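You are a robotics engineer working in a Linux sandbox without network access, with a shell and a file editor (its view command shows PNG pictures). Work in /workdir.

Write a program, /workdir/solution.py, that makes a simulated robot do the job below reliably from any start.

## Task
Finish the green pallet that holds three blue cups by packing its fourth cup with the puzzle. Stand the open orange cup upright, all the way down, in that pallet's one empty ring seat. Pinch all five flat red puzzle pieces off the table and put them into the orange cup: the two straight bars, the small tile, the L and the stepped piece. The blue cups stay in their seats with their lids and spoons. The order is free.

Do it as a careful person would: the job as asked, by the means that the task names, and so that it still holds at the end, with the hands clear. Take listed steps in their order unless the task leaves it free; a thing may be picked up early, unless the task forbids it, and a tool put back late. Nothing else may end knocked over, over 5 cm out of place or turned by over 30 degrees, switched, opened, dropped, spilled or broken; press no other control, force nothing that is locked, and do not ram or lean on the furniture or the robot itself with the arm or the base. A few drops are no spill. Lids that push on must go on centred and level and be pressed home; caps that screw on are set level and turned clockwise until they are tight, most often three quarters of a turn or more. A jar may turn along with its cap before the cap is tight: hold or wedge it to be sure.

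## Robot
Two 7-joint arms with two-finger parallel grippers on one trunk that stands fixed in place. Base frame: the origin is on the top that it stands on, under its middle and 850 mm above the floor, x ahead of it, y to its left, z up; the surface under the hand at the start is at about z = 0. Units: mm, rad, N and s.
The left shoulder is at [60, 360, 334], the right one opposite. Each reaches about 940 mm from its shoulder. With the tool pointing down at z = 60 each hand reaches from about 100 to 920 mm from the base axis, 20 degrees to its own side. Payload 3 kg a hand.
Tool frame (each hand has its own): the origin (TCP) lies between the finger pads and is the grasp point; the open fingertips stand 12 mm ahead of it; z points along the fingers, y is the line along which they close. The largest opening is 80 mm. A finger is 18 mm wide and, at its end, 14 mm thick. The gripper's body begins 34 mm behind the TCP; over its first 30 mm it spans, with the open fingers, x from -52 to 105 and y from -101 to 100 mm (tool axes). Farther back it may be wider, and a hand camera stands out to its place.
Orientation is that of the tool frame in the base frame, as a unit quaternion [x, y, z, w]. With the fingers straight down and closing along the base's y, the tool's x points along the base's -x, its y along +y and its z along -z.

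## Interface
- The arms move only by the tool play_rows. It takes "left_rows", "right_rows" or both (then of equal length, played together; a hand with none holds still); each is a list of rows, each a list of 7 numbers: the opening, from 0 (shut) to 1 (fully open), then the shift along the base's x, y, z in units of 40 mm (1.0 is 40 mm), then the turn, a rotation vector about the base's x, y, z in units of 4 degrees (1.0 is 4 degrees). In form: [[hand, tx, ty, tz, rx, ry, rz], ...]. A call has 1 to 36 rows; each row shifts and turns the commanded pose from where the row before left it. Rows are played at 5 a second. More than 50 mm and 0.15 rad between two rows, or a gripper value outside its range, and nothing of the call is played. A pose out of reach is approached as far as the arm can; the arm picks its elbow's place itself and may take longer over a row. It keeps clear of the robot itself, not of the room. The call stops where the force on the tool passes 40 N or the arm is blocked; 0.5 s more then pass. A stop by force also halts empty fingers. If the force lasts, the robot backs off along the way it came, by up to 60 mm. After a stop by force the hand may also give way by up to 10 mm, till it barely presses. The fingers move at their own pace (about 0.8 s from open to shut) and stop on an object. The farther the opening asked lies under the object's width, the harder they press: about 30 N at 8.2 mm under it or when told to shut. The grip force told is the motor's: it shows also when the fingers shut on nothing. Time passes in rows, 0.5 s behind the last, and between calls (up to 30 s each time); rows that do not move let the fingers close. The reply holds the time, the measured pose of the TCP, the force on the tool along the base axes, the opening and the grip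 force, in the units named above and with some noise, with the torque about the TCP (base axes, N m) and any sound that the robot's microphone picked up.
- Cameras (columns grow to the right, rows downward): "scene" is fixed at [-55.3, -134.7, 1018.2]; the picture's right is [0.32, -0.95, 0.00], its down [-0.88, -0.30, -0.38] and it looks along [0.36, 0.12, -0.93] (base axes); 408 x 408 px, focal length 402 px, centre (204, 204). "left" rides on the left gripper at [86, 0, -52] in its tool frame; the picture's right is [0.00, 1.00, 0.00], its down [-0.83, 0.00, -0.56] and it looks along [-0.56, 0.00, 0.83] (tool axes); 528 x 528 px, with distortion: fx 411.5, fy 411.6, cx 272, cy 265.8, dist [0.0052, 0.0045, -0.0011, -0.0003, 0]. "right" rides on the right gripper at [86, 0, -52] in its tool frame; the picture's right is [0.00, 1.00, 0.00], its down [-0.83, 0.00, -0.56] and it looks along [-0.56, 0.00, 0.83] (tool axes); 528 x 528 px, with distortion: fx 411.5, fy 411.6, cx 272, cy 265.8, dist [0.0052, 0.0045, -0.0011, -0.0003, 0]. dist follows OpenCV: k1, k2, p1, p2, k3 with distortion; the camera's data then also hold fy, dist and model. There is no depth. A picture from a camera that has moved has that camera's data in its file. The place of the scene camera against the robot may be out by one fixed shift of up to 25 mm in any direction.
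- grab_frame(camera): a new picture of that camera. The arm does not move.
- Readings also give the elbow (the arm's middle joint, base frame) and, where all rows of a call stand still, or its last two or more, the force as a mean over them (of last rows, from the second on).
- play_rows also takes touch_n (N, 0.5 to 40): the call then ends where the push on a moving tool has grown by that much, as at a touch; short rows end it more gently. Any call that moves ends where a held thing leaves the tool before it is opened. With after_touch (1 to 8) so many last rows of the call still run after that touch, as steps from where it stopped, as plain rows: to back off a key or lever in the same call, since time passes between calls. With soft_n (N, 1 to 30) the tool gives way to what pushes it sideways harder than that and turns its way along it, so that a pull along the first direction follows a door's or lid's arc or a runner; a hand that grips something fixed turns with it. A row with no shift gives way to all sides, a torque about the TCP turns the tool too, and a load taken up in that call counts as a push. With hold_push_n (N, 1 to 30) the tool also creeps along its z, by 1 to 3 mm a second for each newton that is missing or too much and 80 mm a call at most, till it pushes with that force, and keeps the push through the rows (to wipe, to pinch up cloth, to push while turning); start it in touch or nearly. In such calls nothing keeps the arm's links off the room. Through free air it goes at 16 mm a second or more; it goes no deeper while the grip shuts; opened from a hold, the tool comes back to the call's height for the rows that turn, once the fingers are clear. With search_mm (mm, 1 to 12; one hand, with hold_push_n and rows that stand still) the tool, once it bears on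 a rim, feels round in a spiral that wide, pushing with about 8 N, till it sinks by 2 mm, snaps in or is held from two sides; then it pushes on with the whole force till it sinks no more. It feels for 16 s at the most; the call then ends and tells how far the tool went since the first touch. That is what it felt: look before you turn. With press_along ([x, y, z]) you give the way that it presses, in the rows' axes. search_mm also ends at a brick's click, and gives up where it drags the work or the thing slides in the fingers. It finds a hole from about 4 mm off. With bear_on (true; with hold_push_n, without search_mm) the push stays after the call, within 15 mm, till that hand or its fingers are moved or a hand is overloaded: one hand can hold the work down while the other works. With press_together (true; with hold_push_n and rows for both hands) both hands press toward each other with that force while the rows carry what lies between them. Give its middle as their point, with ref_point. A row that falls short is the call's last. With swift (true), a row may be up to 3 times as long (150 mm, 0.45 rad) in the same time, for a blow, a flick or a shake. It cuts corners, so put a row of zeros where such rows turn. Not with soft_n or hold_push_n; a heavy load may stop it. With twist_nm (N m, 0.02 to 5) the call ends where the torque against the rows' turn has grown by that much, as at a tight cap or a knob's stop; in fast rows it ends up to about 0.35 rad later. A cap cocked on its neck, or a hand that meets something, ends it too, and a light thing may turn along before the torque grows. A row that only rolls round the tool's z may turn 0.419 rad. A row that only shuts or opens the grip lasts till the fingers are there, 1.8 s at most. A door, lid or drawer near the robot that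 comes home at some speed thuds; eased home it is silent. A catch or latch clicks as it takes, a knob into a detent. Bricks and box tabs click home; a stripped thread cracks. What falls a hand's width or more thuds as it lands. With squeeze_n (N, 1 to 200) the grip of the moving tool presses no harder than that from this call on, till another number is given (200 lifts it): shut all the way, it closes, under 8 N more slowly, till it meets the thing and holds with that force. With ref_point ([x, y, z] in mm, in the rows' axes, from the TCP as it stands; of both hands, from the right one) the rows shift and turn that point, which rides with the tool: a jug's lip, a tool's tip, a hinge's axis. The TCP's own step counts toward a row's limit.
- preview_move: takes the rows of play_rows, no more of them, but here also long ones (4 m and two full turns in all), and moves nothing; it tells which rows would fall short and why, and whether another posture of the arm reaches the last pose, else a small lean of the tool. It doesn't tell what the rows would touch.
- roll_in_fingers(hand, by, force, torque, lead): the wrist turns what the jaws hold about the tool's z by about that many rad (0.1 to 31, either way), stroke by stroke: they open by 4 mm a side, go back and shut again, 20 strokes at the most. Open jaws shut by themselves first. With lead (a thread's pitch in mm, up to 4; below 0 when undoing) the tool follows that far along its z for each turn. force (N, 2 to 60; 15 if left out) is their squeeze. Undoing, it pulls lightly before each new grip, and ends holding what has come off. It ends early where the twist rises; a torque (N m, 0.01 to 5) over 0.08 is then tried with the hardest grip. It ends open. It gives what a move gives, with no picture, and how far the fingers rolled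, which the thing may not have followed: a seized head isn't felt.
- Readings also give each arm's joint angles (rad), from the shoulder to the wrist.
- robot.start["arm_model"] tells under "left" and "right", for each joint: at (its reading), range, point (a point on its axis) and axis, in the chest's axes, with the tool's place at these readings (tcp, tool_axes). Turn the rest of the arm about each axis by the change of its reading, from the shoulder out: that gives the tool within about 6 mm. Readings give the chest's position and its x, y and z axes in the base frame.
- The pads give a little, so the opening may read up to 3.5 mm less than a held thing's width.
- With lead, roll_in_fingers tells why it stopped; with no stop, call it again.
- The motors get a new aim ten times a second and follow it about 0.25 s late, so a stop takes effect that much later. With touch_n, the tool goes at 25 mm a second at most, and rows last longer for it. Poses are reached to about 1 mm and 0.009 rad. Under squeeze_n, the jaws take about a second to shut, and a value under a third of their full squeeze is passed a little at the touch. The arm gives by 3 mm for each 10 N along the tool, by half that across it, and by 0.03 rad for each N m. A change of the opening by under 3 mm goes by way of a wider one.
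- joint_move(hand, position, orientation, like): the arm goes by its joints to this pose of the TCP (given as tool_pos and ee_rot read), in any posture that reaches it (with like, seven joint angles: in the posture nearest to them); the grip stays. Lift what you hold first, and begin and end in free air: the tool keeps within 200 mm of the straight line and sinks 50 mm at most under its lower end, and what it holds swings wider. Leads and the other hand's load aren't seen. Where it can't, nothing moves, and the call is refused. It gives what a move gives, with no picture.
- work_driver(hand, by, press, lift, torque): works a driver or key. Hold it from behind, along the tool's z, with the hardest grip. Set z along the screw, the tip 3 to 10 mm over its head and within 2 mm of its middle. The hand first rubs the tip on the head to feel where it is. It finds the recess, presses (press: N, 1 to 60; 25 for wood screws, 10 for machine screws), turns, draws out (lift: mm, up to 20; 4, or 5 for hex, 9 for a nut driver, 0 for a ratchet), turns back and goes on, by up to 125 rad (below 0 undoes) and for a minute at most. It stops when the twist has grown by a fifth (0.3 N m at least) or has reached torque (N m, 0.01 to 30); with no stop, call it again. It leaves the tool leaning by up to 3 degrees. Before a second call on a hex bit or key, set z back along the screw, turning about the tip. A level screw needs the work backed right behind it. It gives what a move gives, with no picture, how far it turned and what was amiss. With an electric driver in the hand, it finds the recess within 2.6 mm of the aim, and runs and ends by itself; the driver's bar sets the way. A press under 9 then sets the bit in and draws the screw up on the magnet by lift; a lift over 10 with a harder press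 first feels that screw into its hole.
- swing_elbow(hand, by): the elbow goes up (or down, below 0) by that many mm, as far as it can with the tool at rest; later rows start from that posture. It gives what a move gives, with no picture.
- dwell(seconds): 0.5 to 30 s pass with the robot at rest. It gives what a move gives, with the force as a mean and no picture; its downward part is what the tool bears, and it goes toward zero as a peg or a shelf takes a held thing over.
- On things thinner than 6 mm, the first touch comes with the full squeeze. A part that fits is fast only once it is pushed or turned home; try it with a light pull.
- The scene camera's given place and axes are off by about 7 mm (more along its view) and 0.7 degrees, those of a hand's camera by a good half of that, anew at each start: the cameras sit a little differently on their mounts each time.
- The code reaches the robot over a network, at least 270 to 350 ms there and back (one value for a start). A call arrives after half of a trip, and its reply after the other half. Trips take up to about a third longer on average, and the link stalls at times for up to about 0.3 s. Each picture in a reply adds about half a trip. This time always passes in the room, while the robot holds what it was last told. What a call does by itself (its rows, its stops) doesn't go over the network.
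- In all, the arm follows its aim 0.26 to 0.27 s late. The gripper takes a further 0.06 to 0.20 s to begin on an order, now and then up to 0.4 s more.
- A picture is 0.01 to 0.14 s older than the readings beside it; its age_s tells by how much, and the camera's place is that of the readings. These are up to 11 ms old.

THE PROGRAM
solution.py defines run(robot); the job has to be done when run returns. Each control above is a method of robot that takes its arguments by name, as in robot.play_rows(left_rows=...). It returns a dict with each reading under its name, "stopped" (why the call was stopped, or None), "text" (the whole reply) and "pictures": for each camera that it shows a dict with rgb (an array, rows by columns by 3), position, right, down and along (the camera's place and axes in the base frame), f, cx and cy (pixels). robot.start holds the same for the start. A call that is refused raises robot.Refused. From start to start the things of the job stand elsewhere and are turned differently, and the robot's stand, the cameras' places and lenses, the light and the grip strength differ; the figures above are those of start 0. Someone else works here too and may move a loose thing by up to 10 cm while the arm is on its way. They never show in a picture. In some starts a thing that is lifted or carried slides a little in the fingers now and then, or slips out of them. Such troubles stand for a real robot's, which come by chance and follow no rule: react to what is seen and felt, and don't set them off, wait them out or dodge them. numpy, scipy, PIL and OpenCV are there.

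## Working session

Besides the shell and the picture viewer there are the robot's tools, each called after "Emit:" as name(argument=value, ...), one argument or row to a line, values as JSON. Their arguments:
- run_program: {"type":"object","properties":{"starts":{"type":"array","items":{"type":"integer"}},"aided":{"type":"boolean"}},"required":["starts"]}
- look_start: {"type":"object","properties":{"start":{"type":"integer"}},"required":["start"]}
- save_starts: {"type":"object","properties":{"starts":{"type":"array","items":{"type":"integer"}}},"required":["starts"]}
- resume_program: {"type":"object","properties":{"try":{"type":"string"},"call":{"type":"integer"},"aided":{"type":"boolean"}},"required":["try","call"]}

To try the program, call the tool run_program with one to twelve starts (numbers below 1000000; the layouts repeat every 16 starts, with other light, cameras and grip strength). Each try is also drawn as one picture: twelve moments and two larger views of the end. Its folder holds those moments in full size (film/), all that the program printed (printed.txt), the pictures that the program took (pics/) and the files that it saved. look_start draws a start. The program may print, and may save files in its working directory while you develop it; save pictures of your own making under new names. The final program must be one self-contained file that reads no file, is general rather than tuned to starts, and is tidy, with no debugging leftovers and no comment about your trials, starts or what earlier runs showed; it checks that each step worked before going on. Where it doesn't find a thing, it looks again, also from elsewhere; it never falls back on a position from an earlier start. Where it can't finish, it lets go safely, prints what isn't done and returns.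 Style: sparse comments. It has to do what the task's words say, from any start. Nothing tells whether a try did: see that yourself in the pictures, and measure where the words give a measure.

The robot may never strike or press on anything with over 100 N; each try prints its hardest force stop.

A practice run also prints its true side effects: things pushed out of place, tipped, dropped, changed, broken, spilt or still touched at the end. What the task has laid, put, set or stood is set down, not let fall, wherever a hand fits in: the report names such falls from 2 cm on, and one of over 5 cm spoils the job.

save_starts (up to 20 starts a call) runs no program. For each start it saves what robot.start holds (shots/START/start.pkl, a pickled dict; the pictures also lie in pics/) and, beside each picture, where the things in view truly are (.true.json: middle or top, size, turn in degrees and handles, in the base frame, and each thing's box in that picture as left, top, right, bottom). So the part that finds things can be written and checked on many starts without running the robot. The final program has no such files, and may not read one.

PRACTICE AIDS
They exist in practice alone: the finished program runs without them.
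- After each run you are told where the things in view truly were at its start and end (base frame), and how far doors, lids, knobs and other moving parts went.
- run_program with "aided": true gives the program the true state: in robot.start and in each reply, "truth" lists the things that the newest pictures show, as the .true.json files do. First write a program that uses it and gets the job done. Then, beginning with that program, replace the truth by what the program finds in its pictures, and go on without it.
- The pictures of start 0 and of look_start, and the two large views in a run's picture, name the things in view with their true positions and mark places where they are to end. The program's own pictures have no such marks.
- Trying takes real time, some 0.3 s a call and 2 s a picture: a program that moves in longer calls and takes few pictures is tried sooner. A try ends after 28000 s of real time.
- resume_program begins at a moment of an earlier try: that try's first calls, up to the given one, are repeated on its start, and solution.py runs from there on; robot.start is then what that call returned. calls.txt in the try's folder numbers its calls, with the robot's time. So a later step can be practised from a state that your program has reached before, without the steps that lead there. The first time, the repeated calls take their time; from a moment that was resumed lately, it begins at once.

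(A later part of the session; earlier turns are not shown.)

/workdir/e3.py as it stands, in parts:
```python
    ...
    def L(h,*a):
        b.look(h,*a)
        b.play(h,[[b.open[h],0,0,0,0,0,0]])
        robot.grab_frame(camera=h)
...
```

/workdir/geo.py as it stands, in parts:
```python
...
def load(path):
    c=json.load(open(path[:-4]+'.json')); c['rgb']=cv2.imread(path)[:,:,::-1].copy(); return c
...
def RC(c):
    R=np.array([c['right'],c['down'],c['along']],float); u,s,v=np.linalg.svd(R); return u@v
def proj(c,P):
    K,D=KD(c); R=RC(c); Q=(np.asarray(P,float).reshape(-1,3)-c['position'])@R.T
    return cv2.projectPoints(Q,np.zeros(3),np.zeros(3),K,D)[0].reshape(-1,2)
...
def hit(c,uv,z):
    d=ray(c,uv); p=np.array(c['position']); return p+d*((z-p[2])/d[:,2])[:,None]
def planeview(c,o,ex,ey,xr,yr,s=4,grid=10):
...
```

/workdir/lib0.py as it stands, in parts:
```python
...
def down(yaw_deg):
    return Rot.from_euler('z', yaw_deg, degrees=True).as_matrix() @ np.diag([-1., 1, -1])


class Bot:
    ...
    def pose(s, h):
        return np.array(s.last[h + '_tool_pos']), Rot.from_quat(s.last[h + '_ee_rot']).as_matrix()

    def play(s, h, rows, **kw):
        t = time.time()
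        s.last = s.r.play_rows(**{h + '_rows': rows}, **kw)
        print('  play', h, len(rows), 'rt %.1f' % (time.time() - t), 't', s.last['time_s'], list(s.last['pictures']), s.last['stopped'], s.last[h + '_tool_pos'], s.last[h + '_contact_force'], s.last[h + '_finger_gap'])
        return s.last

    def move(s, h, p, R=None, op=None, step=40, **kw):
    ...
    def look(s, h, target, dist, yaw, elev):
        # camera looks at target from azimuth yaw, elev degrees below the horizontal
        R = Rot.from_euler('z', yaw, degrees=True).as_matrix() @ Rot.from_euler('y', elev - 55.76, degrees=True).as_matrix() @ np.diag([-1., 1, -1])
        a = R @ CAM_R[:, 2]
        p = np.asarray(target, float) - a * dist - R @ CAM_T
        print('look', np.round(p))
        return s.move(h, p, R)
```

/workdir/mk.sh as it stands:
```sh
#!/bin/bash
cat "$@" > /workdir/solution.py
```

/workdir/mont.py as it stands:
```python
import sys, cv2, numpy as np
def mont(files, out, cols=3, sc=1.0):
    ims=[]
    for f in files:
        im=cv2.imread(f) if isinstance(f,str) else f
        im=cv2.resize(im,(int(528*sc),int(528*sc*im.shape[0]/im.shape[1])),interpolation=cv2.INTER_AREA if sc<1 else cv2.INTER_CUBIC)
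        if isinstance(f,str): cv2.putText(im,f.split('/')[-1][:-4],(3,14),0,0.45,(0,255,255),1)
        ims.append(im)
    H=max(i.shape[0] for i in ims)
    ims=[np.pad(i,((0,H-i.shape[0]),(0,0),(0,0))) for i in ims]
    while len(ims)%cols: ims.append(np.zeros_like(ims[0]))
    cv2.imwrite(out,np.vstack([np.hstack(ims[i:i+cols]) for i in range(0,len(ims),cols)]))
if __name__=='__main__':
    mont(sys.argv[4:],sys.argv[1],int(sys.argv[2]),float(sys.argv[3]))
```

```bash
cd /workdir; grep -E "PV right" runs/008_start15/printed.txt | sed 's/right hand would fall short//; s/(1 is at the shoulder)//' | cut -c1-230; grep -E "play" runs/008_start15/printed.txt | grep -v None | cut -c1-200; f=($(ls runs/008_start15/pics/*.png | grep -v 000_)); python3 mont.py tmp/m.png 5 0.72 ${f[@]:0:20}
```

```text
PV right [198, -333, 13] -0.0 : row 1, 2 (row 1: the arm would meet the robot's body; short by 105.0 mm and 0.0 rad; no clear posture reaches the last pose from here)
PV right [198, -333, 13] 90.0 : row 1, 2 (row 1: the arm would meet the robot's body; short by 95.0 mm and 0.663 rad; no clear posture reaches the last pose from here)
PV right [198, -333, 13] 170.0 : row 1, 2 (row 1: the arm would meet the robot's body; short by 97.0 mm and 1.257 rad; no clear posture reaches the last pose from here; it does with the tool turned by [-0.297, 0.436, 0.0] rad abou
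PV right [110, -195, 13] -0.0 : row 1, 2 (row 1: the arm would meet the robot's body; short by 186.0 mm and 0.0 rad; no clear posture reaches the last pose from here; it does with the tool turned by [-0.524, 0.0, 0.0] rad about th
PV right [110, -195, 13] 90.0 : row 1, 2 (row 1: joint 2, 4 at its end ; short by 148.0 mm and 0.716 rad; no clear posture reaches the last pose from here; it does with the tool turned by [-0.524, 0.0, 0.0] rad about the base axes
PV right [110, -195, 13] 170.0 : row 1, 2 (row 1: the arm would meet the robot's body; short by 161.0 mm and 1.449 rad; no clear posture reaches the last pose from here; it does with the tool turned by [-0.524, 0.087, 0.0] rad abo
PV right [203, -235, 13] -0.0 : row 1, 2 (row 1: the arm would meet the robot's body; short by 84.0 mm and 0.0 rad; another posture of the arm reaches the last pose)
PV right [203, -235, 13] 90.0 : row 1, 2 (row 1: joint 2, 4 at its end ; short by 69.0 mm and 0.454 rad; another posture of the arm reaches the last pose)
PV right [203, -235, 13] 170.0 : row 1, 2 (row 1: the arm would meet the robot's body; short by 72.0 mm and 0.925 rad; another posture of the arm reaches the last pose)
PV right [186, -181, 13] -0.0 : row 1, 2 (row 1: joint 1, 2, 4 at its end ; short by 67.0 mm and 0.0 rad; another posture of the arm reaches the last pose)
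PV right [186, -181, 13] 90.0 : row 1, 2 (row 1: joint 1, 2, 4 at its end ; short by 63.0 mm and 0.367 rad; another posture of the arm reaches the last pose)
PV right [186, -181, 13] 170.0 : row 1, 2 (row 1: joint 1, 2, 4 at its end ; short by 61.0 mm and 0.681 rad; another posture of the arm reaches the last pose)
PV right [244, -458, 13] -0.0 : row 1, 2 (row 1: the arm would meet the robot's body; short by 92.0 mm and 0.0 rad; another posture of the arm reaches the last pose)
PV right [244, -458, 13] 90.0 : row 1, 2 (row 1: the arm would meet the robot's body; short by 93.0 mm and 0.593 rad; another posture of the arm reaches the last pose)
PV right [244, -458, 13] 170.0 : row 1, 2 (row 1: the arm would meet the robot's body; short by 91.0 mm and 1.1 rad; another posture of the arm reaches the last pose)
```

View /workdir/tmp/m.png

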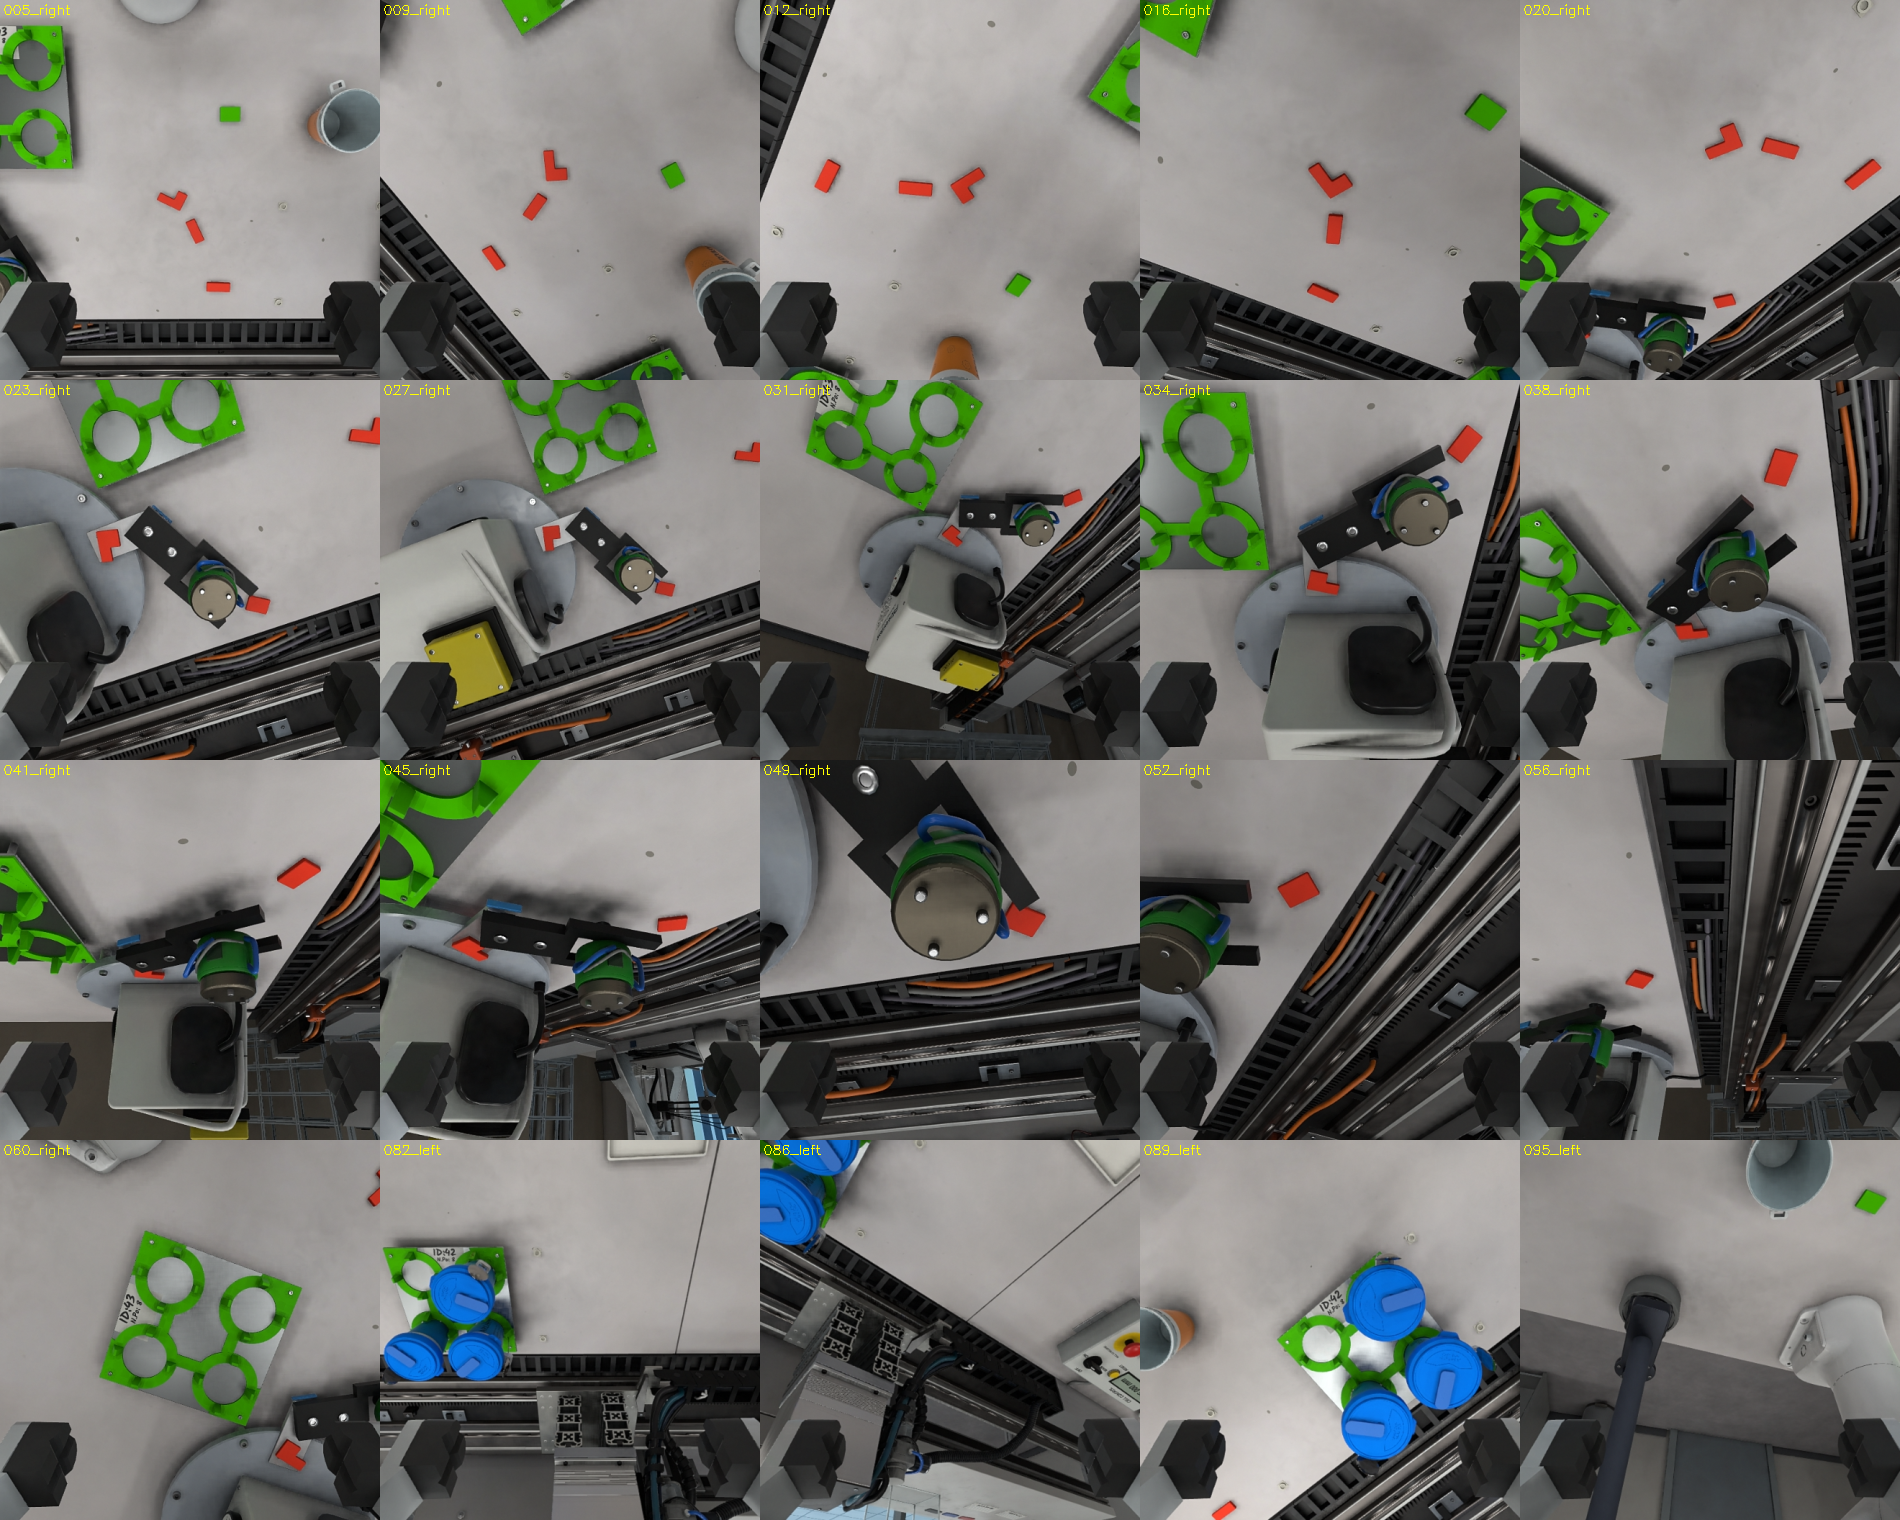

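```bash
cd /workdir; cat > kin0.py <<'EOF'
import numpy as np
from scipy.spatial.transform import Rotation as Rot

def spin(axis, ang):
    return Rot.from_rotvec(np.multiply.outer(ang, axis)).as_matrix()

def unit(v):
    v = np.asarray(v, float)
    return v / np.linalg.norm(v, axis=-1, keepdims=True)

class Chain:
    def __init__(s, m, chest):
        s.at = np.array(m['at']); s.lo, s.hi = np.array(m['range']).T
        s.pt = np.array(m['point']) + chest; s.ax = unit(m['axis'])
        s.tcp = np.array(m['tcp']) + chest; s.R0 = Rot.from_matrix(np.array(m['tool_axes']).T).as_matrix()
    def fk(s, q):
        R = np.eye(3); t = np.zeros(3); P = []; A = []
        for i in range(7):
            P.append(R @ s.pt[i] + t); A.append(R @ s.ax[i])
            Ri = spin(s.ax[i], q[i] - s.at[i])
            t = t + R @ (s.pt[i] - Ri @ s.pt[i]); R = R @ Ri
        return R @ s.tcp + t, R @ s.R0, np.array(P), np.array(A)
    def ik(s, p, R, q, fix=None, it=60):
        q = np.array(q, float)
        free = [i for i in range(7) if i != fix]
        for _ in range(it):
            p1, R1, P, A = s.fk(q)
            e = np.r_[(p - p1) / 300, Rot.from_matrix(R @ R1.T).as_rotvec()]
            if np.abs(e).max() < 1e-4: return q
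            J = np.vstack([np.cross(A, p1 - P).T / 300, A.T])[:, free]
            d = J.T @ np.linalg.solve(J @ J.T + 1e-4 * np.eye(6), e)
            q[free] += d * min(1, 0.4 / np.abs(d).max())
        return None
EOF
python3 -c "
from kin0 import *
from lib0 import down
import pickle
np.set_printoptions(precision=2,suppress=True,linewidth=200)
s=pickle.load(open('shots/0/start.pkl','rb'))
c=Chain(s['arm_model']['right'],np.array([0,0,334.]))
print(c.lo,c.hi, c.fk(np.zeros(7)))
for p in ([244,-458,13],[198,-333,13],[198,-333,120]):
  p=np.array(p,float); az=np.degrees(np.arctan2(p[1]+360,p[0]-60))
  for sg in (1,-1):
    R=down(az+45)
    q=c.ik(np.array([60+400*np.cos(np.radians(az)),-360+400*np.sin(np.radians(az)),13]),R,[np.radians(az),0.3,0,2.3,0,0.6,-0.78],fix=2)
    for a in np.arange(0,181,5):
        q7=np.radians(-45+sg*a); q[6]=q7
        if a<=40:
            r=np.hypot(p[0]-60,p[1]+360); k=a/40; pp=p+(1-k)*(400-r)*np.array([np.cos(np.radians(az)),np.sin(np.radians(az)),0])
        else: pp=p
        q1=c.ik(pp,R,q,fix=6)
        if q1 is None: continue
        q=q1
        if a%20==0 and a>=40: print(p,sg*a,q,'marg %.2f'%np.minimum(q-c.lo,c.hi-q)[:6].min(),'elbow',c.fk(q)[2][3].round(),'wrist',c.fk(q)[2][4].round())
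"
```

```text
[-2.86 -1.73 -2.86  0.1  -2.86 -0.58 -3.65] [2.86 1.73 2.86 3.04 2.86 3.12 2.08] (array([ -27.92, -360.  , 1241.16]), array([[ 1.,  0.,  0.],
       [-0.,  1., -0.],
       [-0.,  0.,  1.]]), array([[  60.  , -360.  ,  334.  ],
       [  60.  , -360.  ,  334.  ],
       [  59.96, -359.98,  650.  ],
       [ 142.54, -360.03,  650.06],
       [  60.02, -360.03, 1034.06],
       [  60.02, -360.03, 1034.06],
       [ -27.92, -360.  , 1141.16]]), array([[ 0.,  0.,  1.],
       [-0.,  1.,  0.],
       [-0., -0.,  1.],
       [ 0.,  1.,  0.],
       [-0.,  0.,  1.],
       [ 0.,  1., -0.],
       [ 0., -0.,  1.]]))
[ 244. -458.   13.] 40 [ 0.15  0.48 -0.81  3.11 -0.86 -0.45 -0.09] marg -0.07 elbow [ 262. -390.  589.] wrist [ 158. -476.  220.]
[ 244. -458.   13.] 60 [ 0.41  0.73 -1.02  3.03 -1.14 -0.67  0.26] marg -0.10 elbow [ 310. -329.  542.] wrist [ 169. -505.  220.]
[ 244. -458.   13.] 80 [ 0.72  1.28 -1.11  2.95 -1.17 -1.2   0.61] marg -0.63 elbow [ 344. -207.  388.] wrist [ 190. -527.  220.]
[ 244. -458.   13.] 100 [ 1.02  1.9  -1.05  2.87 -0.99 -1.76  0.96] marg -1.18 elbow [ 271. -153.  194.] wrist [ 217. -542.  220.]
[ 244. -458.   13.] 120 [ 1.3   2.3  -0.93  2.81 -0.75 -2.08  1.31] marg -1.50 elbow [ 178. -183.   86.] wrist [ 247. -546.  220.]
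[ 244. -458.   13.] 140 [ 1.62  2.56 -0.76  2.76 -0.5  -2.25  1.66] marg -1.67 elbow [ 111. -234.   37.] wrist [ 277. -540.  220.]
[ 244. -458.   13.] 160 [ 2.05  2.72 -0.46  2.72 -0.25 -2.33  2.01] marg -1.75 elbow [  64. -288.   15.] wrist [ 303. -523.  220.]
[ 244. -458.   13.] 180 [ 2.65  2.78  0.    2.71 -0.   -2.35  2.36] marg -1.77 elbow [  29. -344.    9.] wrist [ 322. -499.  220.]
[ 244. -458.   13.] -40 [-1.13  0.48  0.81  3.11  0.86 -0.45 -1.48] marg -0.07 elbow [ 198. -511.  589.] wrist [ 211. -376.  220.]
[ 244. -458.   13.] -60 [-1.39  0.73  1.02  3.03  1.14 -0.67 -1.83] marg -0.10 elbow [ 173. -585.  542.] wrist [ 241. -370.  220.]
[ 244. -458.   13.] -80 [-1.7   1.28  1.11  2.95  1.17 -1.2  -2.18] marg -0.63 elbow [  92. -681.  388.] wrist [ 271. -374.  220.]
[ 244. -458.   13.] -100 [-2.    1.9   1.05  2.87  0.99 -1.76 -2.53] marg -1.18 elbow [   6. -650.  194.] wrist [ 298. -389.  220.]
[ 244. -458.   13.] -120 [-2.28  2.3   0.93  2.81  0.75 -2.08 -2.88] marg -1.50 elbow [ -21. -557.   86.] wrist [ 319. -411.  220.]
[ 244. -458.   13.] -140 [-2.6   2.56  0.76  2.76  0.5  -2.25 -3.23] marg -1.67 elbow [ -16. -472.   37.] wrist [ 330. -440.  220.]
[ 244. -458.   13.] -160 [-3.03  2.72  0.46  2.72  0.25 -2.33 -3.58] marg -1.75 elbow [   3. -403.   15.] wrist [ 331. -470.  220.]
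[ 244. -458.   13.] -180 [-3.63  2.78  0.    2.71 -0.   -2.35 -3.93] marg -1.77 elbow [  29. -344.    9.] wrist [ 322. -499.  220.]
[ 198. -333.   13.] 40 [ 0.99  0.77 -0.81  3.24 -0.74 -0.84 -0.09] marg -0.26 elbow [ 253. -175.  522.] wrist [ 143. -401.  220.]
[ 198. -333.   13.] 60 [ 1.27  1.1  -0.92  3.17 -0.91 -1.12  0.26] marg -0.55 elbow [213. -89. 433.] wrist [ 169. -416.  220.]
[ 198. -333.   13.] 80 [ 1.56  1.53 -0.9   3.11 -0.9  -1.5   0.61] marg -0.93 elbow [128. -43. 297.] wrist [ 200. -421.  220.]
[ 198. -333.   13.] 100 [ 1.86  1.91 -0.8   3.04 -0.78 -1.84  0.96] marg -1.26 elbow [ 37. -76. 174.] wrist [ 230. -415.  220.]
[ 198. -333.   13.] 120 [ 2.18  2.19 -0.67  2.98 -0.61 -2.07  1.31] marg -1.49 elbow [ -23. -151.   97.] wrist [ 256. -399.  220.]
[ 198. -333.   13.] 140 [ 2.52  2.38 -0.49  2.94 -0.41 -2.2   1.66] marg -1.63 elbow [ -51. -233.   54.] wrist [ 275. -376.  220.]
[ 198. -333.   13.] 160 [ 2.91  2.49 -0.26  2.91 -0.21 -2.27  2.01] marg -1.70 elbow [ -59. -310.   34.] wrist [ 285. -347.  220.]
[ 198. -333.   13.] 180 [ 3.33  2.53  0.    2.91 -0.   -2.29  2.36] marg -1.72 elbow [ -52. -382.   28.] wrist [ 284. -316.  220.]
[ 198. -333.   13.] -40 [-0.6   0.77  0.81  3.24  0.74 -0.84 -1.48] marg -0.26 elbow [ 309. -458.  522.] wrist [ 121. -290.  220.]
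[ 198. -333.   13.] -60 [-0.88  1.1   0.92  3.18  0.91 -1.12 -1.83] marg -0.55 elbow [ 304. -554.  432.] wrist [ 140. -267.  220.]
[ 198. -333.   13.] -80 [-1.17  1.53  0.9   3.11  0.9  -1.5  -2.18] marg -0.93 elbow [ 242. -628.  297.] wrist [ 166. -251.  220.]
[ 198. -333.   13.] -100 [-1.48  1.91  0.8   3.04  0.78 -1.84 -2.53] marg -1.26 elbow [ 145. -632.  174.] wrist [ 196. -245.  220.]
[ 198. -333.   13.] -120 [-1.79  2.19  0.67  2.98  0.61 -2.07 -2.88] marg -1.49 elbow [  62. -584.   97.] wrist [ 227. -250.  220.]
[ 198. -333.   13.] -140 [-2.13  2.38  0.49  2.94  0.41 -2.2  -3.23] marg -1.63 elbow [   5. -520.   54.] wrist [ 253. -265.  220.]
[ 198. -333.   13.] -160 [-2.52  2.49  0.26  2.91  0.21 -2.27 -3.58] marg -1.70 elbow [ -31. -451.   34.] wrist [ 273. -288.  220.]
[ 198. -333.   13.] -180 [-2.95  2.53  0.    2.91 -0.   -2.29 -3.93] marg -1.72 elbow [ -52. -382.   28.] wrist [ 284. -316.  220.]
[ 198. -333.  120.] 80 [-1.47 -1.25  1.44  3.22 -1.67 -1.24  0.61] marg -0.66 elbow [111. -57. 444.] wrist [ 200. -421.  327.]
[ 198. -333.  120.] 100 [-1.2  -0.59  1.    3.14 -2.15 -0.59  0.96] marg -0.10 elbow [  75. -207.  622.] wrist [ 230. -415.  327.]
[ 198. -333.  120.] 120 [-0.97 -0.4   0.82  3.08 -2.43 -0.44  1.31] marg -0.04 elbow [  70. -268.  647.] wrist [ 256. -399.  327.]
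[ 198. -333.  120.] 140 [-0.69 -0.28  0.64  3.03 -2.67 -0.38  1.66] marg 0.01 elbow [  72. -306.  656.] wrist [ 275. -376.  327.]
[ 198. -333.  120.] 160 [-0.31 -0.22  0.38  3.   -2.91 -0.36  2.01] marg -0.05 elbow [  76. -333.  659.] wrist [ 285. -347.  327.]
[ 198. -333.  120.] 180 [ 0.19 -0.19  0.    2.99 -3.14 -0.35  2.36] marg -0.28 elbow [  80. -356.  660.] wrist [ 284. -316.  327.]
[ 198. -333.  120.] -80 [ 1.85 -1.25 -1.44  3.22  1.67 -1.24 -2.18] marg -0.66 elbow [ 221. -621.  445.] wrist [ 166. -251.  327.]
[ 198. -333.  120.] -100 [ 1.59 -0.59 -0.99  3.14  2.15 -0.59 -2.53] marg -0.10 elbow [ 132. -496.  622.] wrist [ 196. -245.  327.]
[ 198. -333.  120.] -120 [ 1.35 -0.4  -0.82  3.08  2.43 -0.44 -2.88] marg -0.04 elbow [ 104. -441.  647.] wrist [ 227. -250.  327.]
[ 198. -333.  120.] -140 [ 1.07 -0.28 -0.64  3.03  2.67 -0.38 -3.23] marg 0.01 elbow [  91. -406.  656.] wrist [ 253. -265.  327.]
[ 198. -333.  120.] -160 [ 0.69 -0.22 -0.38  3.    2.91 -0.36 -3.58] marg -0.05 elbow [  85. -379.  659.] wrist [ 273. -288.  327.]
[ 198. -333.  120.] -180 [ 0.19 -0.19  0.    2.99  3.14 -0.35 -3.93] marg -0.28 elbow [  80. -356.  660.] wrist [ 284. -316.  327.]
```

```bash
cd /workdir; sed -i "s/        print('  play', h, len(rows)/        LOG('  play', h, len(rows)/; s/        print('look'/        LOG('look'/" lib0.py; cat >> lib0.py <<'EOF'


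def LOG(*a):
    with open('log.txt', 'a') as f:
        print(*a, file=f)
EOF
cat > e4.py <<'EOF'

def run(robot):
    b = Bot(robot)
    def pv(h, p, yaw, laz, lean, y0, via):
        p = np.array([*p, 13.])
        p0, R0 = b.pose(h)
        ax = np.array([-np.sin(np.radians(laz)), np.cos(np.radians(laz)), 0])
        T = Rot.from_rotvec(ax * np.radians(lean)).as_matrix()
        hov = p + T[:, 2] * 60
        rows = [[1, *((via - p0) / 40), 0, 0, (yaw - y0) / 4], [1, 0, 0, 0, *(ax * lean / 4)], [1, *((hov - via) / 40), 0, 0, 0], [1, *((p - hov) / 40), 0, 0, 0]]
        t = time.time()
        x = robot.preview_move(**{h + '_rows': [[float(v) for v in r] for r in rows]})['text']
        LOG('PV|%s|%d,%d|%d|%d|%d|%.1f|%s' % (h, p[0], p[1], yaw, laz, lean, time.time() - t, x))
    b.move('left', [300, 400, 450], down(0))
    b.move('right', [420, -360, 250], down(0))
    for p in [(198, -333), (203, -235), (248, -298), (285, -359), (244, -458), (110, -195), (316, -359)]:
        az = np.degrees(np.arctan2(p[1] + 360, p[0] - 60))
        via = np.array([60 + 380 * np.cos(np.radians(az)), -360 + 380 * np.sin(np.radians(az)), 130])
        for lean in (0, 15, 30):
            for yaw in (-90, -45, 0, 45, 90, 135, 180):
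                pv('right', p, az + yaw, az, lean, 0, via)
    b.move('right', [350, -600, 480], down(-45))
    b.move('right', [60, -760, 480], down(-90))
    LOG(b.last['text'])
    b.move('left', [350, -100, 250], down(-60))
    robot.grab_frame(camera='scene')
    for p in [(198, -333), (195, -303), (110, -195), (203, -235), (248, -298), (285, -359), (244, -458)]:
        az = np.degrees(np.arctan2(p[1] + 360, p[0] - 60))
        via = np.array([p[0] + 100, p[1] + 100, 150.])
        for laz, lean in ((0, 0), (az, 20), (100, 20)):
            for yaw in (-270, -225, -180, -135, -90, -45, 0, 30):
                pv('left', p, yaw, laz, lean, -60, via)
EOF
./mk.sh lib0.py e4.py
cat > calib0.py <<'EOF'
from geo import *
from scipy.optimize import least_squares
from scipy.spatial.transform import Rotation as Rot
import glob
def blobs(c):
    im=c['rgb'].astype(float); r,g,b=im.transpose(2,0,1)
    m=((r>1.9*g)&(r>1.9*b)&(r>70)).astype(np.uint8)
    n,l,st,ce=cv2.connectedComponentsWithStats(m)
    return [ce[i]+0.5 for i in range(1,n) if st[i,4]>60 and st[i,0]>1 and st[i,1]>1 and st[i,0]+st[i,2]<527 and st[i,1]+st[i,3]<385]
def fixcam(c,x):
    R=RC(c); d=dict(c); R2=Rot.from_rotvec(x[3:6]).as_matrix().T@R
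    d['position']=np.array(c['position'])+x[:3]@R; d['right'],d['down'],d['along']=R2; return d
def calib(files,pts):
    cs=[load(f) for f in files]; obs=[]
    for c in cs:
        for uv in blobs(c):
            h=hit(c,uv,3)[0]; d=np.linalg.norm(np.array(pts)[:,:2]-h[:2],axis=1)
            if d.min()<18: obs.append((c,uv,d.argmin()))
    def res(x):
        P=np.c_[x[6:].reshape(-1,2),np.full(len(pts),3)]
        return np.r_[np.concatenate([proj(fixcam(c,x),P[k])[0]-uv for c,uv,k in obs])/0.4,x[:3]/3,x[3:6]/0.006]
    o=least_squares(res,np.r_[np.zeros(6),np.array(pts)[:,:2].ravel()],loss='soft_l1')
    print(len(obs),'obs',o.x[:3].round(2),np.degrees(o.x[3:6]).round(2),o.x[6:].reshape(-1,2).round(1).tolist(),'rms',np.sqrt(np.mean((o.fun[:-6]*0.4)**2)).round(2), 'sd',np.sqrt(np.diag(np.linalg.inv(o.jac.T@o.jac)))[:3].round(2))
    return o.x[:6]
if __name__=='__main__':
    x=calib(sorted(glob.glob('runs/008_start15/pics/*right.png')),[(409,-346),(576,-265),(470,-307)]); np.save('tmp/c15.npy',x)
    x=calib(sorted(glob.glob('runs/008_start11/pics/*right.png')),[(509,-158),(255,-285),(420,-249),(556,-374)]); np.save('tmp/c11.npy',x)
EOF
python3 calib0.py
```

```text
16 obs [-0.78  3.92  9.73] [ 0.34 -0.29  0.15] [[414.9, -343.8], [576.3, -264.8], [470.3, -306.9]] rms 0.2 sd [0.72 0.74 0.78]
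18 obs [3.9  0.23 2.02] [ 0.24  0.12 -0.17] [[512.9, -161.1], [255.2, -284.7], [420.1, -248.7], [555.9, -373.8]] rms 0.12 sd [0.57 0.71 0.54]
```

Emit:
run_program(
  starts=[8],
  aided=true,
)

```text
start 8: the program ran to its end; ended at 136 s after 321 calls; force stops 0; side effects: none; picture: runs/009_start8/film.png
truly, at the start (base frame, mm): cup middle [340.0, -17.0, 48.0], turned -20.0 degrees; loaded pallet front right seat top [398.0, 140.0, 27.0], turned -90.0 degrees; L-shaped puzzle piece middle [527.0, -392.0, 3.0], turned -143.0 degrees; stepped puzzle piece middle [398.0, -217.0, 3.0], turned 116.0 degrees; puzzle tile middle [393.0, -402.0, 3.0], turned -134.0 degrees; puzzle bar middle [444.0, -333.0, 3.0], turned 169.0 degrees; puzzle bar middle [530.0, -289.0, 3.0], turned -86.0 degrees; coffee spoon middle [541.0, 102.0, 92.0], turned -66.0 degrees; lid stopper middle [500.0, 130.0, 131.0], turned to 0.0 degrees (shut 0.0, open 80.0); cup lid middle [515.0, 143.0, 119.0], turned -54.0 degrees; lid stopper middle [523.0, 235.0, 131.0], turned to 0.0 degrees (shut 0.0, open 80.0); cup middle [517.0, 134.0, 75.0], turned -54.0 degrees; cup lid middle [510.0, 248.0, 119.0], turned 74.0 degrees; suction tool middle [525.0, -608.0, 60.0], turned -152.0 degrees; cup lid middle [395.0, 244.0, 119.0], turned 141.0 degrees; lid stopper middle [404.0, 263.0, 131.0], turned to 0.0 degrees (shut 0.0, open 80.0)
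truly, at the end (base frame, mm): L-shaped puzzle piece middle [527.0, -392.0, 3.0], turned -143.0 degrees; puzzle tile middle [393.0, -402.0, 3.0], turned -134.0 degrees; puzzle bar middle [444.0, -333.0, 3.0], turned 169.0 degrees; puzzle bar middle [530.0, -289.0, 3.0], turned -86.0 degrees; puzzle tile middle [215.0, -180.0, 3.0], turned -90.0 degrees; lid stopper middle [500.0, 130.0, 131.0], turned to 0.0 degrees (shut 0.0, open 80.0); coffee spoon middle [541.0, 102.0, 92.0], turned -66.0 degrees; cup lid middle [515.0, 143.0, 119.0], turned -54.0 degrees; cup middle [517.0, 134.0, 75.0], turned -54.0 degrees; cup pallet middle [455.0, 194.0, 25.0], turned -90.0 degrees; lid stopper middle [523.0, 235.0, 131.0], turned to 0.0 degrees (shut 0.0, open 80.0); cup lid middle [510.0, 248.0, 119.0], turned 74.0 degrees; cup middle [514.0, 256.0, 75.0], turned 74.0 degrees
truly, parts that move: lid stopper turns from 0 (shut) to 80 (open) degrees: 0 at the start, 0 to 0 on the way, 0 at the end; lid stopper turns from 0 (shut) to 80 (open) degrees: 0 at the start, 0 to 0 on the way, 0 at the end; lid stopper turns from 0 (shut) to 80 (open) degrees: 0 at the start, 0 to 0 on the way, 0 at the end
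```

```bash
cd /workdir; ls runs/009_start8; cat > pvsum.py <<'EOF'
import sys,re,collections
T=collections.OrderedDict(); ts=[]
for l in open(sys.argv[1]):
    if l.startswith('PV|'):
        _,h,p,yaw,laz,lean,t,x=l.strip().split('|'); ts.append(float(t))
        if 'every row' in x: c='OK'
        else:
            m=re.search(r'row (\d+): ([^;]*); short by ([\d.]+) mm and ([\d.]+)',x)
            why=m.group(2); why='arm' if 'other arm' in why else 'body' if 'body' in why else 'j'+''.join(re.findall(r'\d',why.split('at its')[0])) if 'joint' in why else why[:6]
            c='r%s:%s/%d%s'%(m.group(1),why,float(m.group(3)),'*' if 'another' in x else '')
        T.setdefault((h,p,laz,lean),[]).append(c)
for k,v in T.items(): print('%-26s'%' '.join(k),' '.join('%-12s'%c for c in v))
print(sum(ts)/len(ts),max(ts))
EOF
python3 pvsum.py runs/009_start8/log.txt; grep -E "right_joint|right_elbow" runs/009_start8/log.txt
```

```text
calls.txt
film
film.png
log.txt
pics
printed.txt
solution.py
right 198,-333 11 0        r3:j4/121    r3:j4/119    r3:j4/117    r3:j4/119    r3:j4/118    r3:j4/120    r3:body/140 
right 198,-333 11 15       r3:j4/49     r3:body/51   r3:body/51   r3:j4/50     r3:body/49   r3:body/49   r3:j47/70*  
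right 198,-333 11 30       r4:body/51   OK           r4:body/39   OK           r3:j4/11     OK           OK          
right 203,-235 41 0        r3:j4/67     r3:j4/65*    r3:j4/65     r3:j4/67*    r3:j4/64     r3:j4/67*    r3:j4/110*  
right 203,-235 41 15       OK           OK           OK           OK           OK           OK           r3:j4/33*   
right 203,-235 41 30       OK           OK           OK           OK           OK           OK           OK          
right 248,-298 18 0        r3:j4/57     r3:j4/57*    r3:j4/56     r3:j4/57*    r3:j4/55     r3:j4/58*    r3:body/89* 
right 248,-298 18 15       OK           OK           OK           OK           OK           OK           r3:j47/11*  
right 248,-298 18 30       OK           OK           OK           OK           OK           OK           OK          
right 285,-359 0 0         r3:j4/26*    r3:j4/27*    r3:j4/24*    r3:j4/25*    r3:j4/24*    r3:j4/27*    r3:body/57* 
right 285,-359 0 15        OK           OK           OK           OK           OK           OK           OK          
right 285,-359 0 30        OK           OK           OK           OK           OK           OK           OK          
right 244,-458 -28 0       r3:j4/45*    r3:j4/46*    r3:j4/45*    r3:j4/45*    r3:j4/46*    r3:j4/44*    r3:body/76* 
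right 244,-458 -28 15      OK           OK           OK           OK           OK           OK           r4:j147/4*  
right 244,-458 -28 30      OK           OK           OK           OK           OK           OK           OK          
right 110,-195 73 0        r3:j4/86     r3:j4/86     r3:j4/86     r3:j4/84*    r3:j4/83     r3:j4/85*    r3:j4/125*  
right 110,-195 73 15       r3:j4/14     r3:j4/14*    r3:j4/14     r3:j4/8*     r3:j4/9      r3:j4/9*     r3:body/38* 
right 110,-195 73 30       OK           OK           OK           OK           OK           OK           OK          
right 316,-359 0 0         OK           OK           OK           OK           OK           OK           r3:j47/25*  
right 316,-359 0 15        OK           OK           OK           OK           OK           OK           OK          
right 316,-359 0 30        OK           OK           OK           OK           OK           OK           OK          
left 198,-333 0 0          r3:arm/80    r3:body/69   r3:arm/40    r3:arm/50    r3:body/81   r3:body/71   r3:body/70   r3:arm/91   
left 198,-333 11 20        r3:arm/25    r3:arm/24    OK           OK           r3:arm/49    r4:body/57   r3:body/12   r3:arm/9    
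left 198,-333 100 20       r3:body/56   r3:body/60   r3:body/13   r3:body/13   r3:body/56   r3:body/61   r3:body/50   r3:body/55  
left 195,-303 0 0          r3:body/55   r3:body/65   r3:arm/40    r3:arm/60    r3:arm/70    r3:arm/81    r3:body/55   r3:body/70  
left 195,-303 22 20        r3:body/9    r3:body/12   OK           OK           r3:arm/20    r3:arm/24    r3:body/12   r3:body/9   
left 195,-303 100 20       r3:body/27   r3:body/49   r4:body/29   r4:body/42   r3:body/28   r3:body/51   r3:body/21   r3:body/43  
left 110,-195 0 0          r3:body/35   r3:body/31   r3:body/35   r3:arm/14*   r3:arm/15*   r3:body/32   r3:body/34   r3:arm/13*  
left 110,-195 73 20        r4:body/17   OK           r4:body/24   OK           OK           OK           r4:body/25   OK          
left 110,-195 100 20       r4:body/37   OK           r4:body/36   OK           OK           OK           r4:body/40   OK          
left 203,-235 0 0          OK           r3:body/15   OK           OK           OK           r3:body/18   OK           r3:body/22  
left 203,-235 41 20        OK           OK           OK           OK           OK           OK           OK           OK          
left 203,-235 100 20       OK           r4:body/9    OK           OK           OK           r4:body/15   OK           r4:body/10  
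left 248,-298 0 0          r3:arm/4     OK           OK           OK           r3:body/9    OK           r3:body/10   r3:arm/18   
left 248,-298 18 20        OK           OK           OK           OK           OK           OK           OK           OK          
left 248,-298 100 20       OK           OK           OK           OK           OK           OK           OK           r4:body/58  
left 285,-359 0 0          OK           OK           OK           OK           OK           OK           OK           r3:arm/19*  
left 285,-359 0 20         OK           OK           OK           OK           OK           OK           OK           OK          
left 285,-359 100 20       OK           OK           OK           OK           OK           OK           OK           OK          
left 244,-458 0 0          r3:arm/111   r3:arm/111   r3:arm/111   r3:arm/111   r3:arm/121   r3:arm/121   r3:arm/120   r3:arm/122  
left 244,-458 -28 20       r2:the ar/1  r2:the ar/1  r2:the ar/2  r2:the ar/1  r2:the ar/2  r2:the ar/2  r2:the ar/2  r2:the ar/2 
left 244,-458 100 20       r3:body/24   r4:body/35   r4:body/30   r3:body/3    r3:body/30   r3:body/12   r3:body/47   r3:arm/66   
0.7561904761904762 2.2
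right_joint angles: [-0.831, -0.602, -0.548, 2.175, -0.305, 1.506, 0.291]
right_elbow: [-51.1, -299.5, 634.4]
```

```bash
cd /workdir
cat > sweep.py <<'EOF'
from calib0 import *
x=np.load('tmp/c15.npy')
fs=['023','027','031','034','038','041','045','049','052','060','020']
cs=[fixcam(load(f'runs/008_start15/pics/{f}_right.png'),x) for f in fs]
if __name__=='__main__':
  ims=[]
  for k,z in ((0,0),(0,48),(3,48),(4,48)):
    ims.append(planeview(cs[k],[0,0,z],[1,0,0],[0,1,0],(340,680),(-820,-500),2.3,20))
  cv2.imwrite('tmp/m.png',np.vstack([np.hstack(ims[:2]),np.hstack(ims[2:])]))
EOF
python3 sweep.py
```

```text
(no output)
```

View /workdir/tmp/m.png

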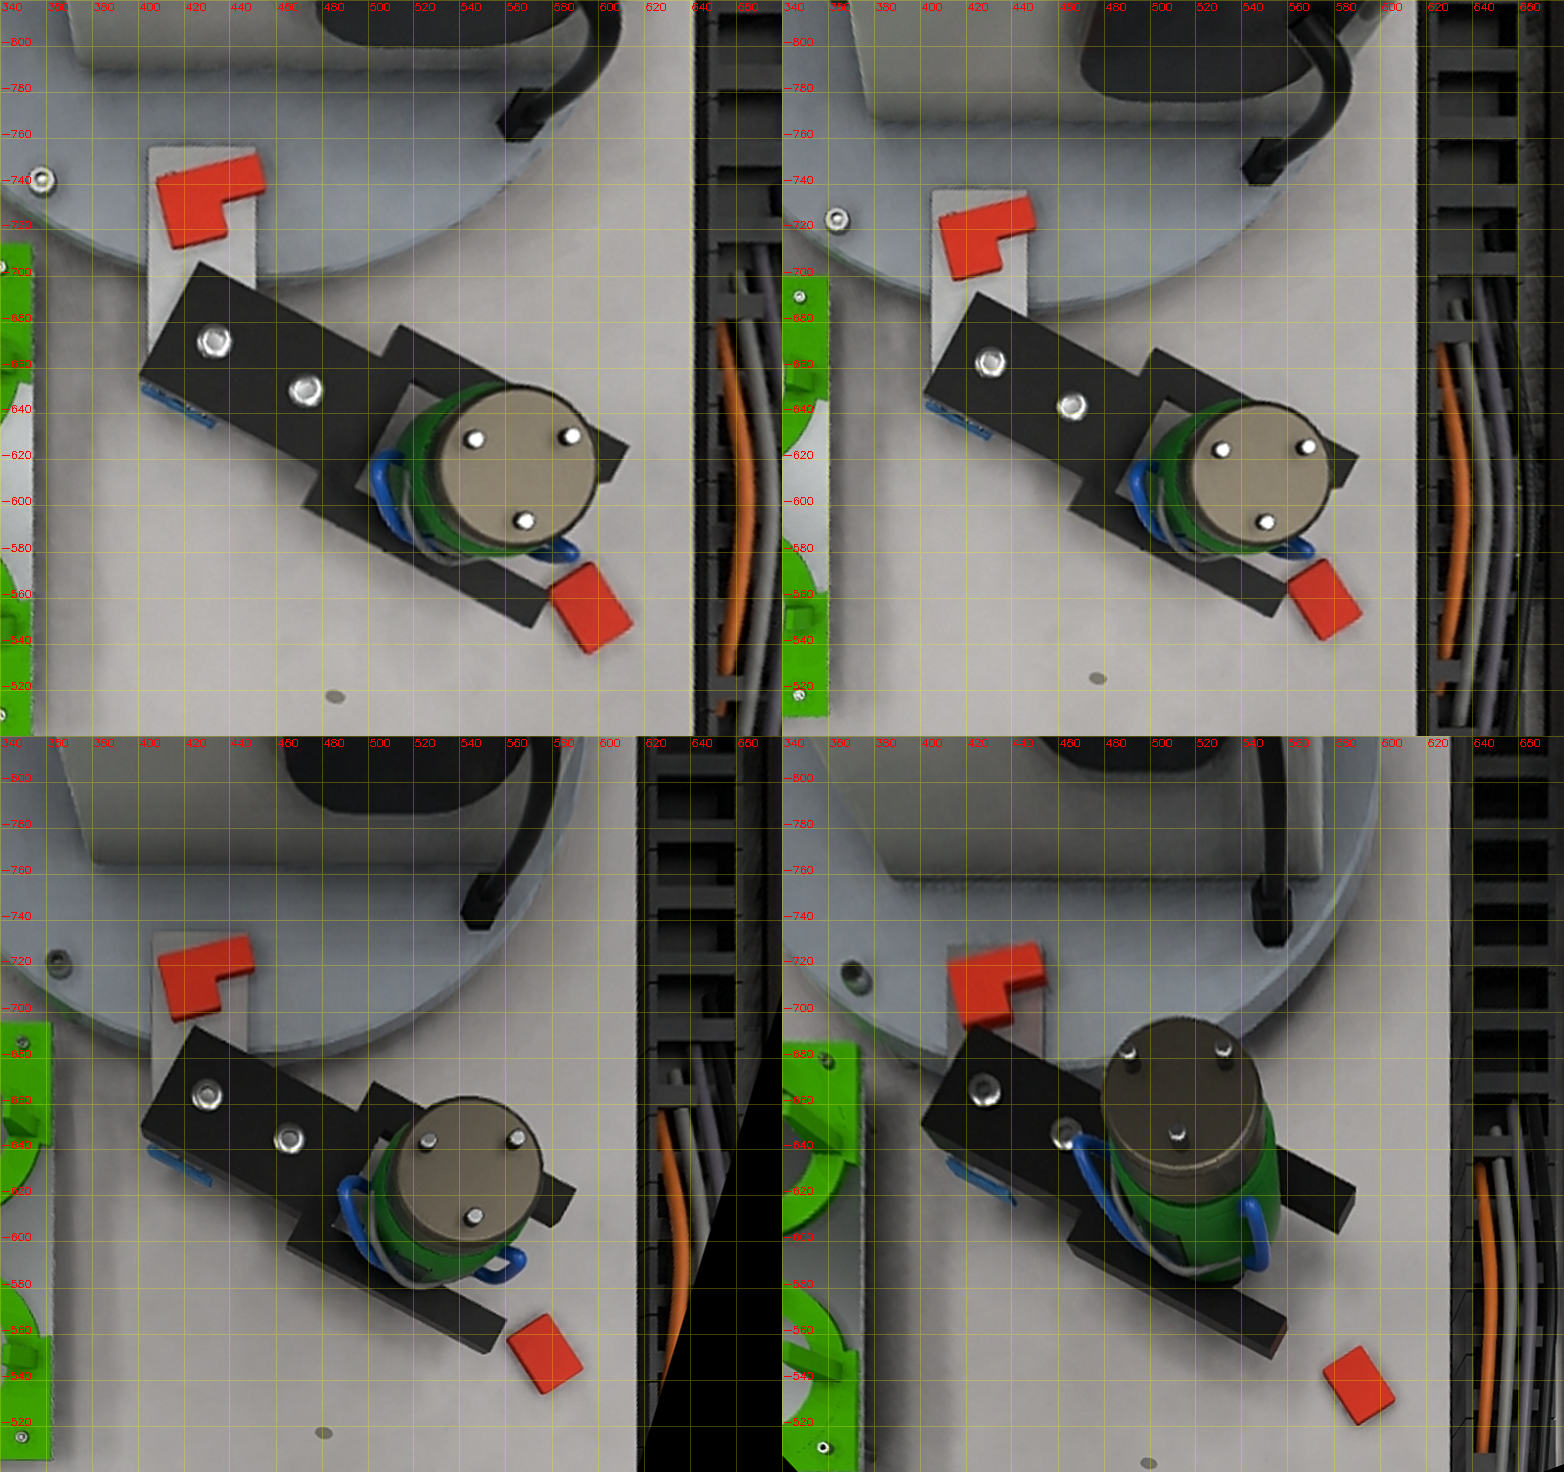

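```bash
cd /workdir; cat > tri.py <<'EOF'
from sweep import *
C=dict(zip(fs,cs))
def tri(obs):
    A=np.zeros((3,3)); b=np.zeros(3); L=[]
    for f,v in obs:
        c=C[f]; o=np.array(c['position'])
        d=(np.array(v,float)-o) if len(v)==3 else ray(c,v)[0]
        d/=np.linalg.norm(d); M=np.eye(3)-np.outer(d,d); A+=M; b+=M@o; L.append((M,o))
    p=np.linalg.solve(A,b); return p.round(1), np.round([np.linalg.norm(M@(p-o)) for M,o in L],1)
def t3(a,b,c): return tri([('023',(*a,48)),('034',(*b,48)),('038',(*c,48))])
if __name__=='__main__':
  print('A',t3((425,-692),(425,-693),(425,-694)))
  print('prong',t3((560,-564),(559,-566),(559,-564)))
  print('vac corner',t3((379,-767),(380,-764),(388,-758)))
  print('gland',t3((549,-742),(550,-737),(553,-729)))
  print('pin',t3((531,-624),(526,-643),(491,-681)),t3((569,-625),(565,-645),(532,-683)),t3((551,-593),(546,-611),(512,-646)))
  print('screw',t3((430,-662),(430,-664),(428,-666)))
  print('platescrew',t3((363,-725),(366,-721),(372,-714)))
  print('bracket',t3((405,-737),(406,-734),(412,-729)))
  print('top left',tri([('034',(171,483)),('041',(150,479)),('031',(153,389))]))
  print('top right',tri([('034',(440,486)),('041',(340,479))]))
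  from mont import mont
  ims=[]
  for f in ('027','031','041','045'):
    im=cv2.resize(C[f]['rgb'][:,:,::-1],None,fx=1.5,fy=1.5,interpolation=cv2.INTER_CUBIC)
    for k in range(0,528,50):
        cv2.putText(im,str(k),(int(k*1.5),12),0,0.4,(0,0,255),1); cv2.putText(im,str(k),(0,int(k*1.5)),0,0.4,(0,0,255),1)
        for j in range(0,528,50): cv2.circle(im,(int(k*1.5),int(j*1.5)),1,(0,0,255),-1)
    ims.append(im)
  cv2.imwrite('tmp/m.png',np.vstack([np.hstack(ims[:2]),np.hstack(ims[2:])]))
EOF
python3 tri.py
```

```text
A (array([ 425.3, -692.1,   49.3]), array([0.6, 0.2, 0.7]))
prong (array([ 559.2, -564.7,   48.3]), array([0.9, 1.3, 0.8]))
vac corner (array([ 378.1, -773.4,   35.7]), array([0.6, 0.7, 1. ]))
gland (array([ 553.3, -746.3,   34.6]), array([1.1, 0.9, 1.6]))
pin (array([ 511.2, -618.3,  110.5]), array([0.1, 0.1, 0.2])) (array([ 542.3, -619.1,  111.6]), array([0.3, 0.4, 0.2])) (array([ 527.4, -592.2,  110.8]), array([0.4, 0.3, 0.3]))
screw (array([ 430.2, -661.7,   52.4]), array([0.6, 0.3, 0.4]))
platescrew (array([ 361.7, -729.5,   34.5]), array([0.4, 0.8, 0.6]))
bracket (array([ 404.9, -741.3,   37.4]), array([0.2, 0.3, 0.4]))
top left (array([ 361.9, -852.3,  208.1]), array([44.2,  4.6, 45.4]))
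top right (array([ 559. , -777.9,  205.5]), array([0.8, 0.8]))
```

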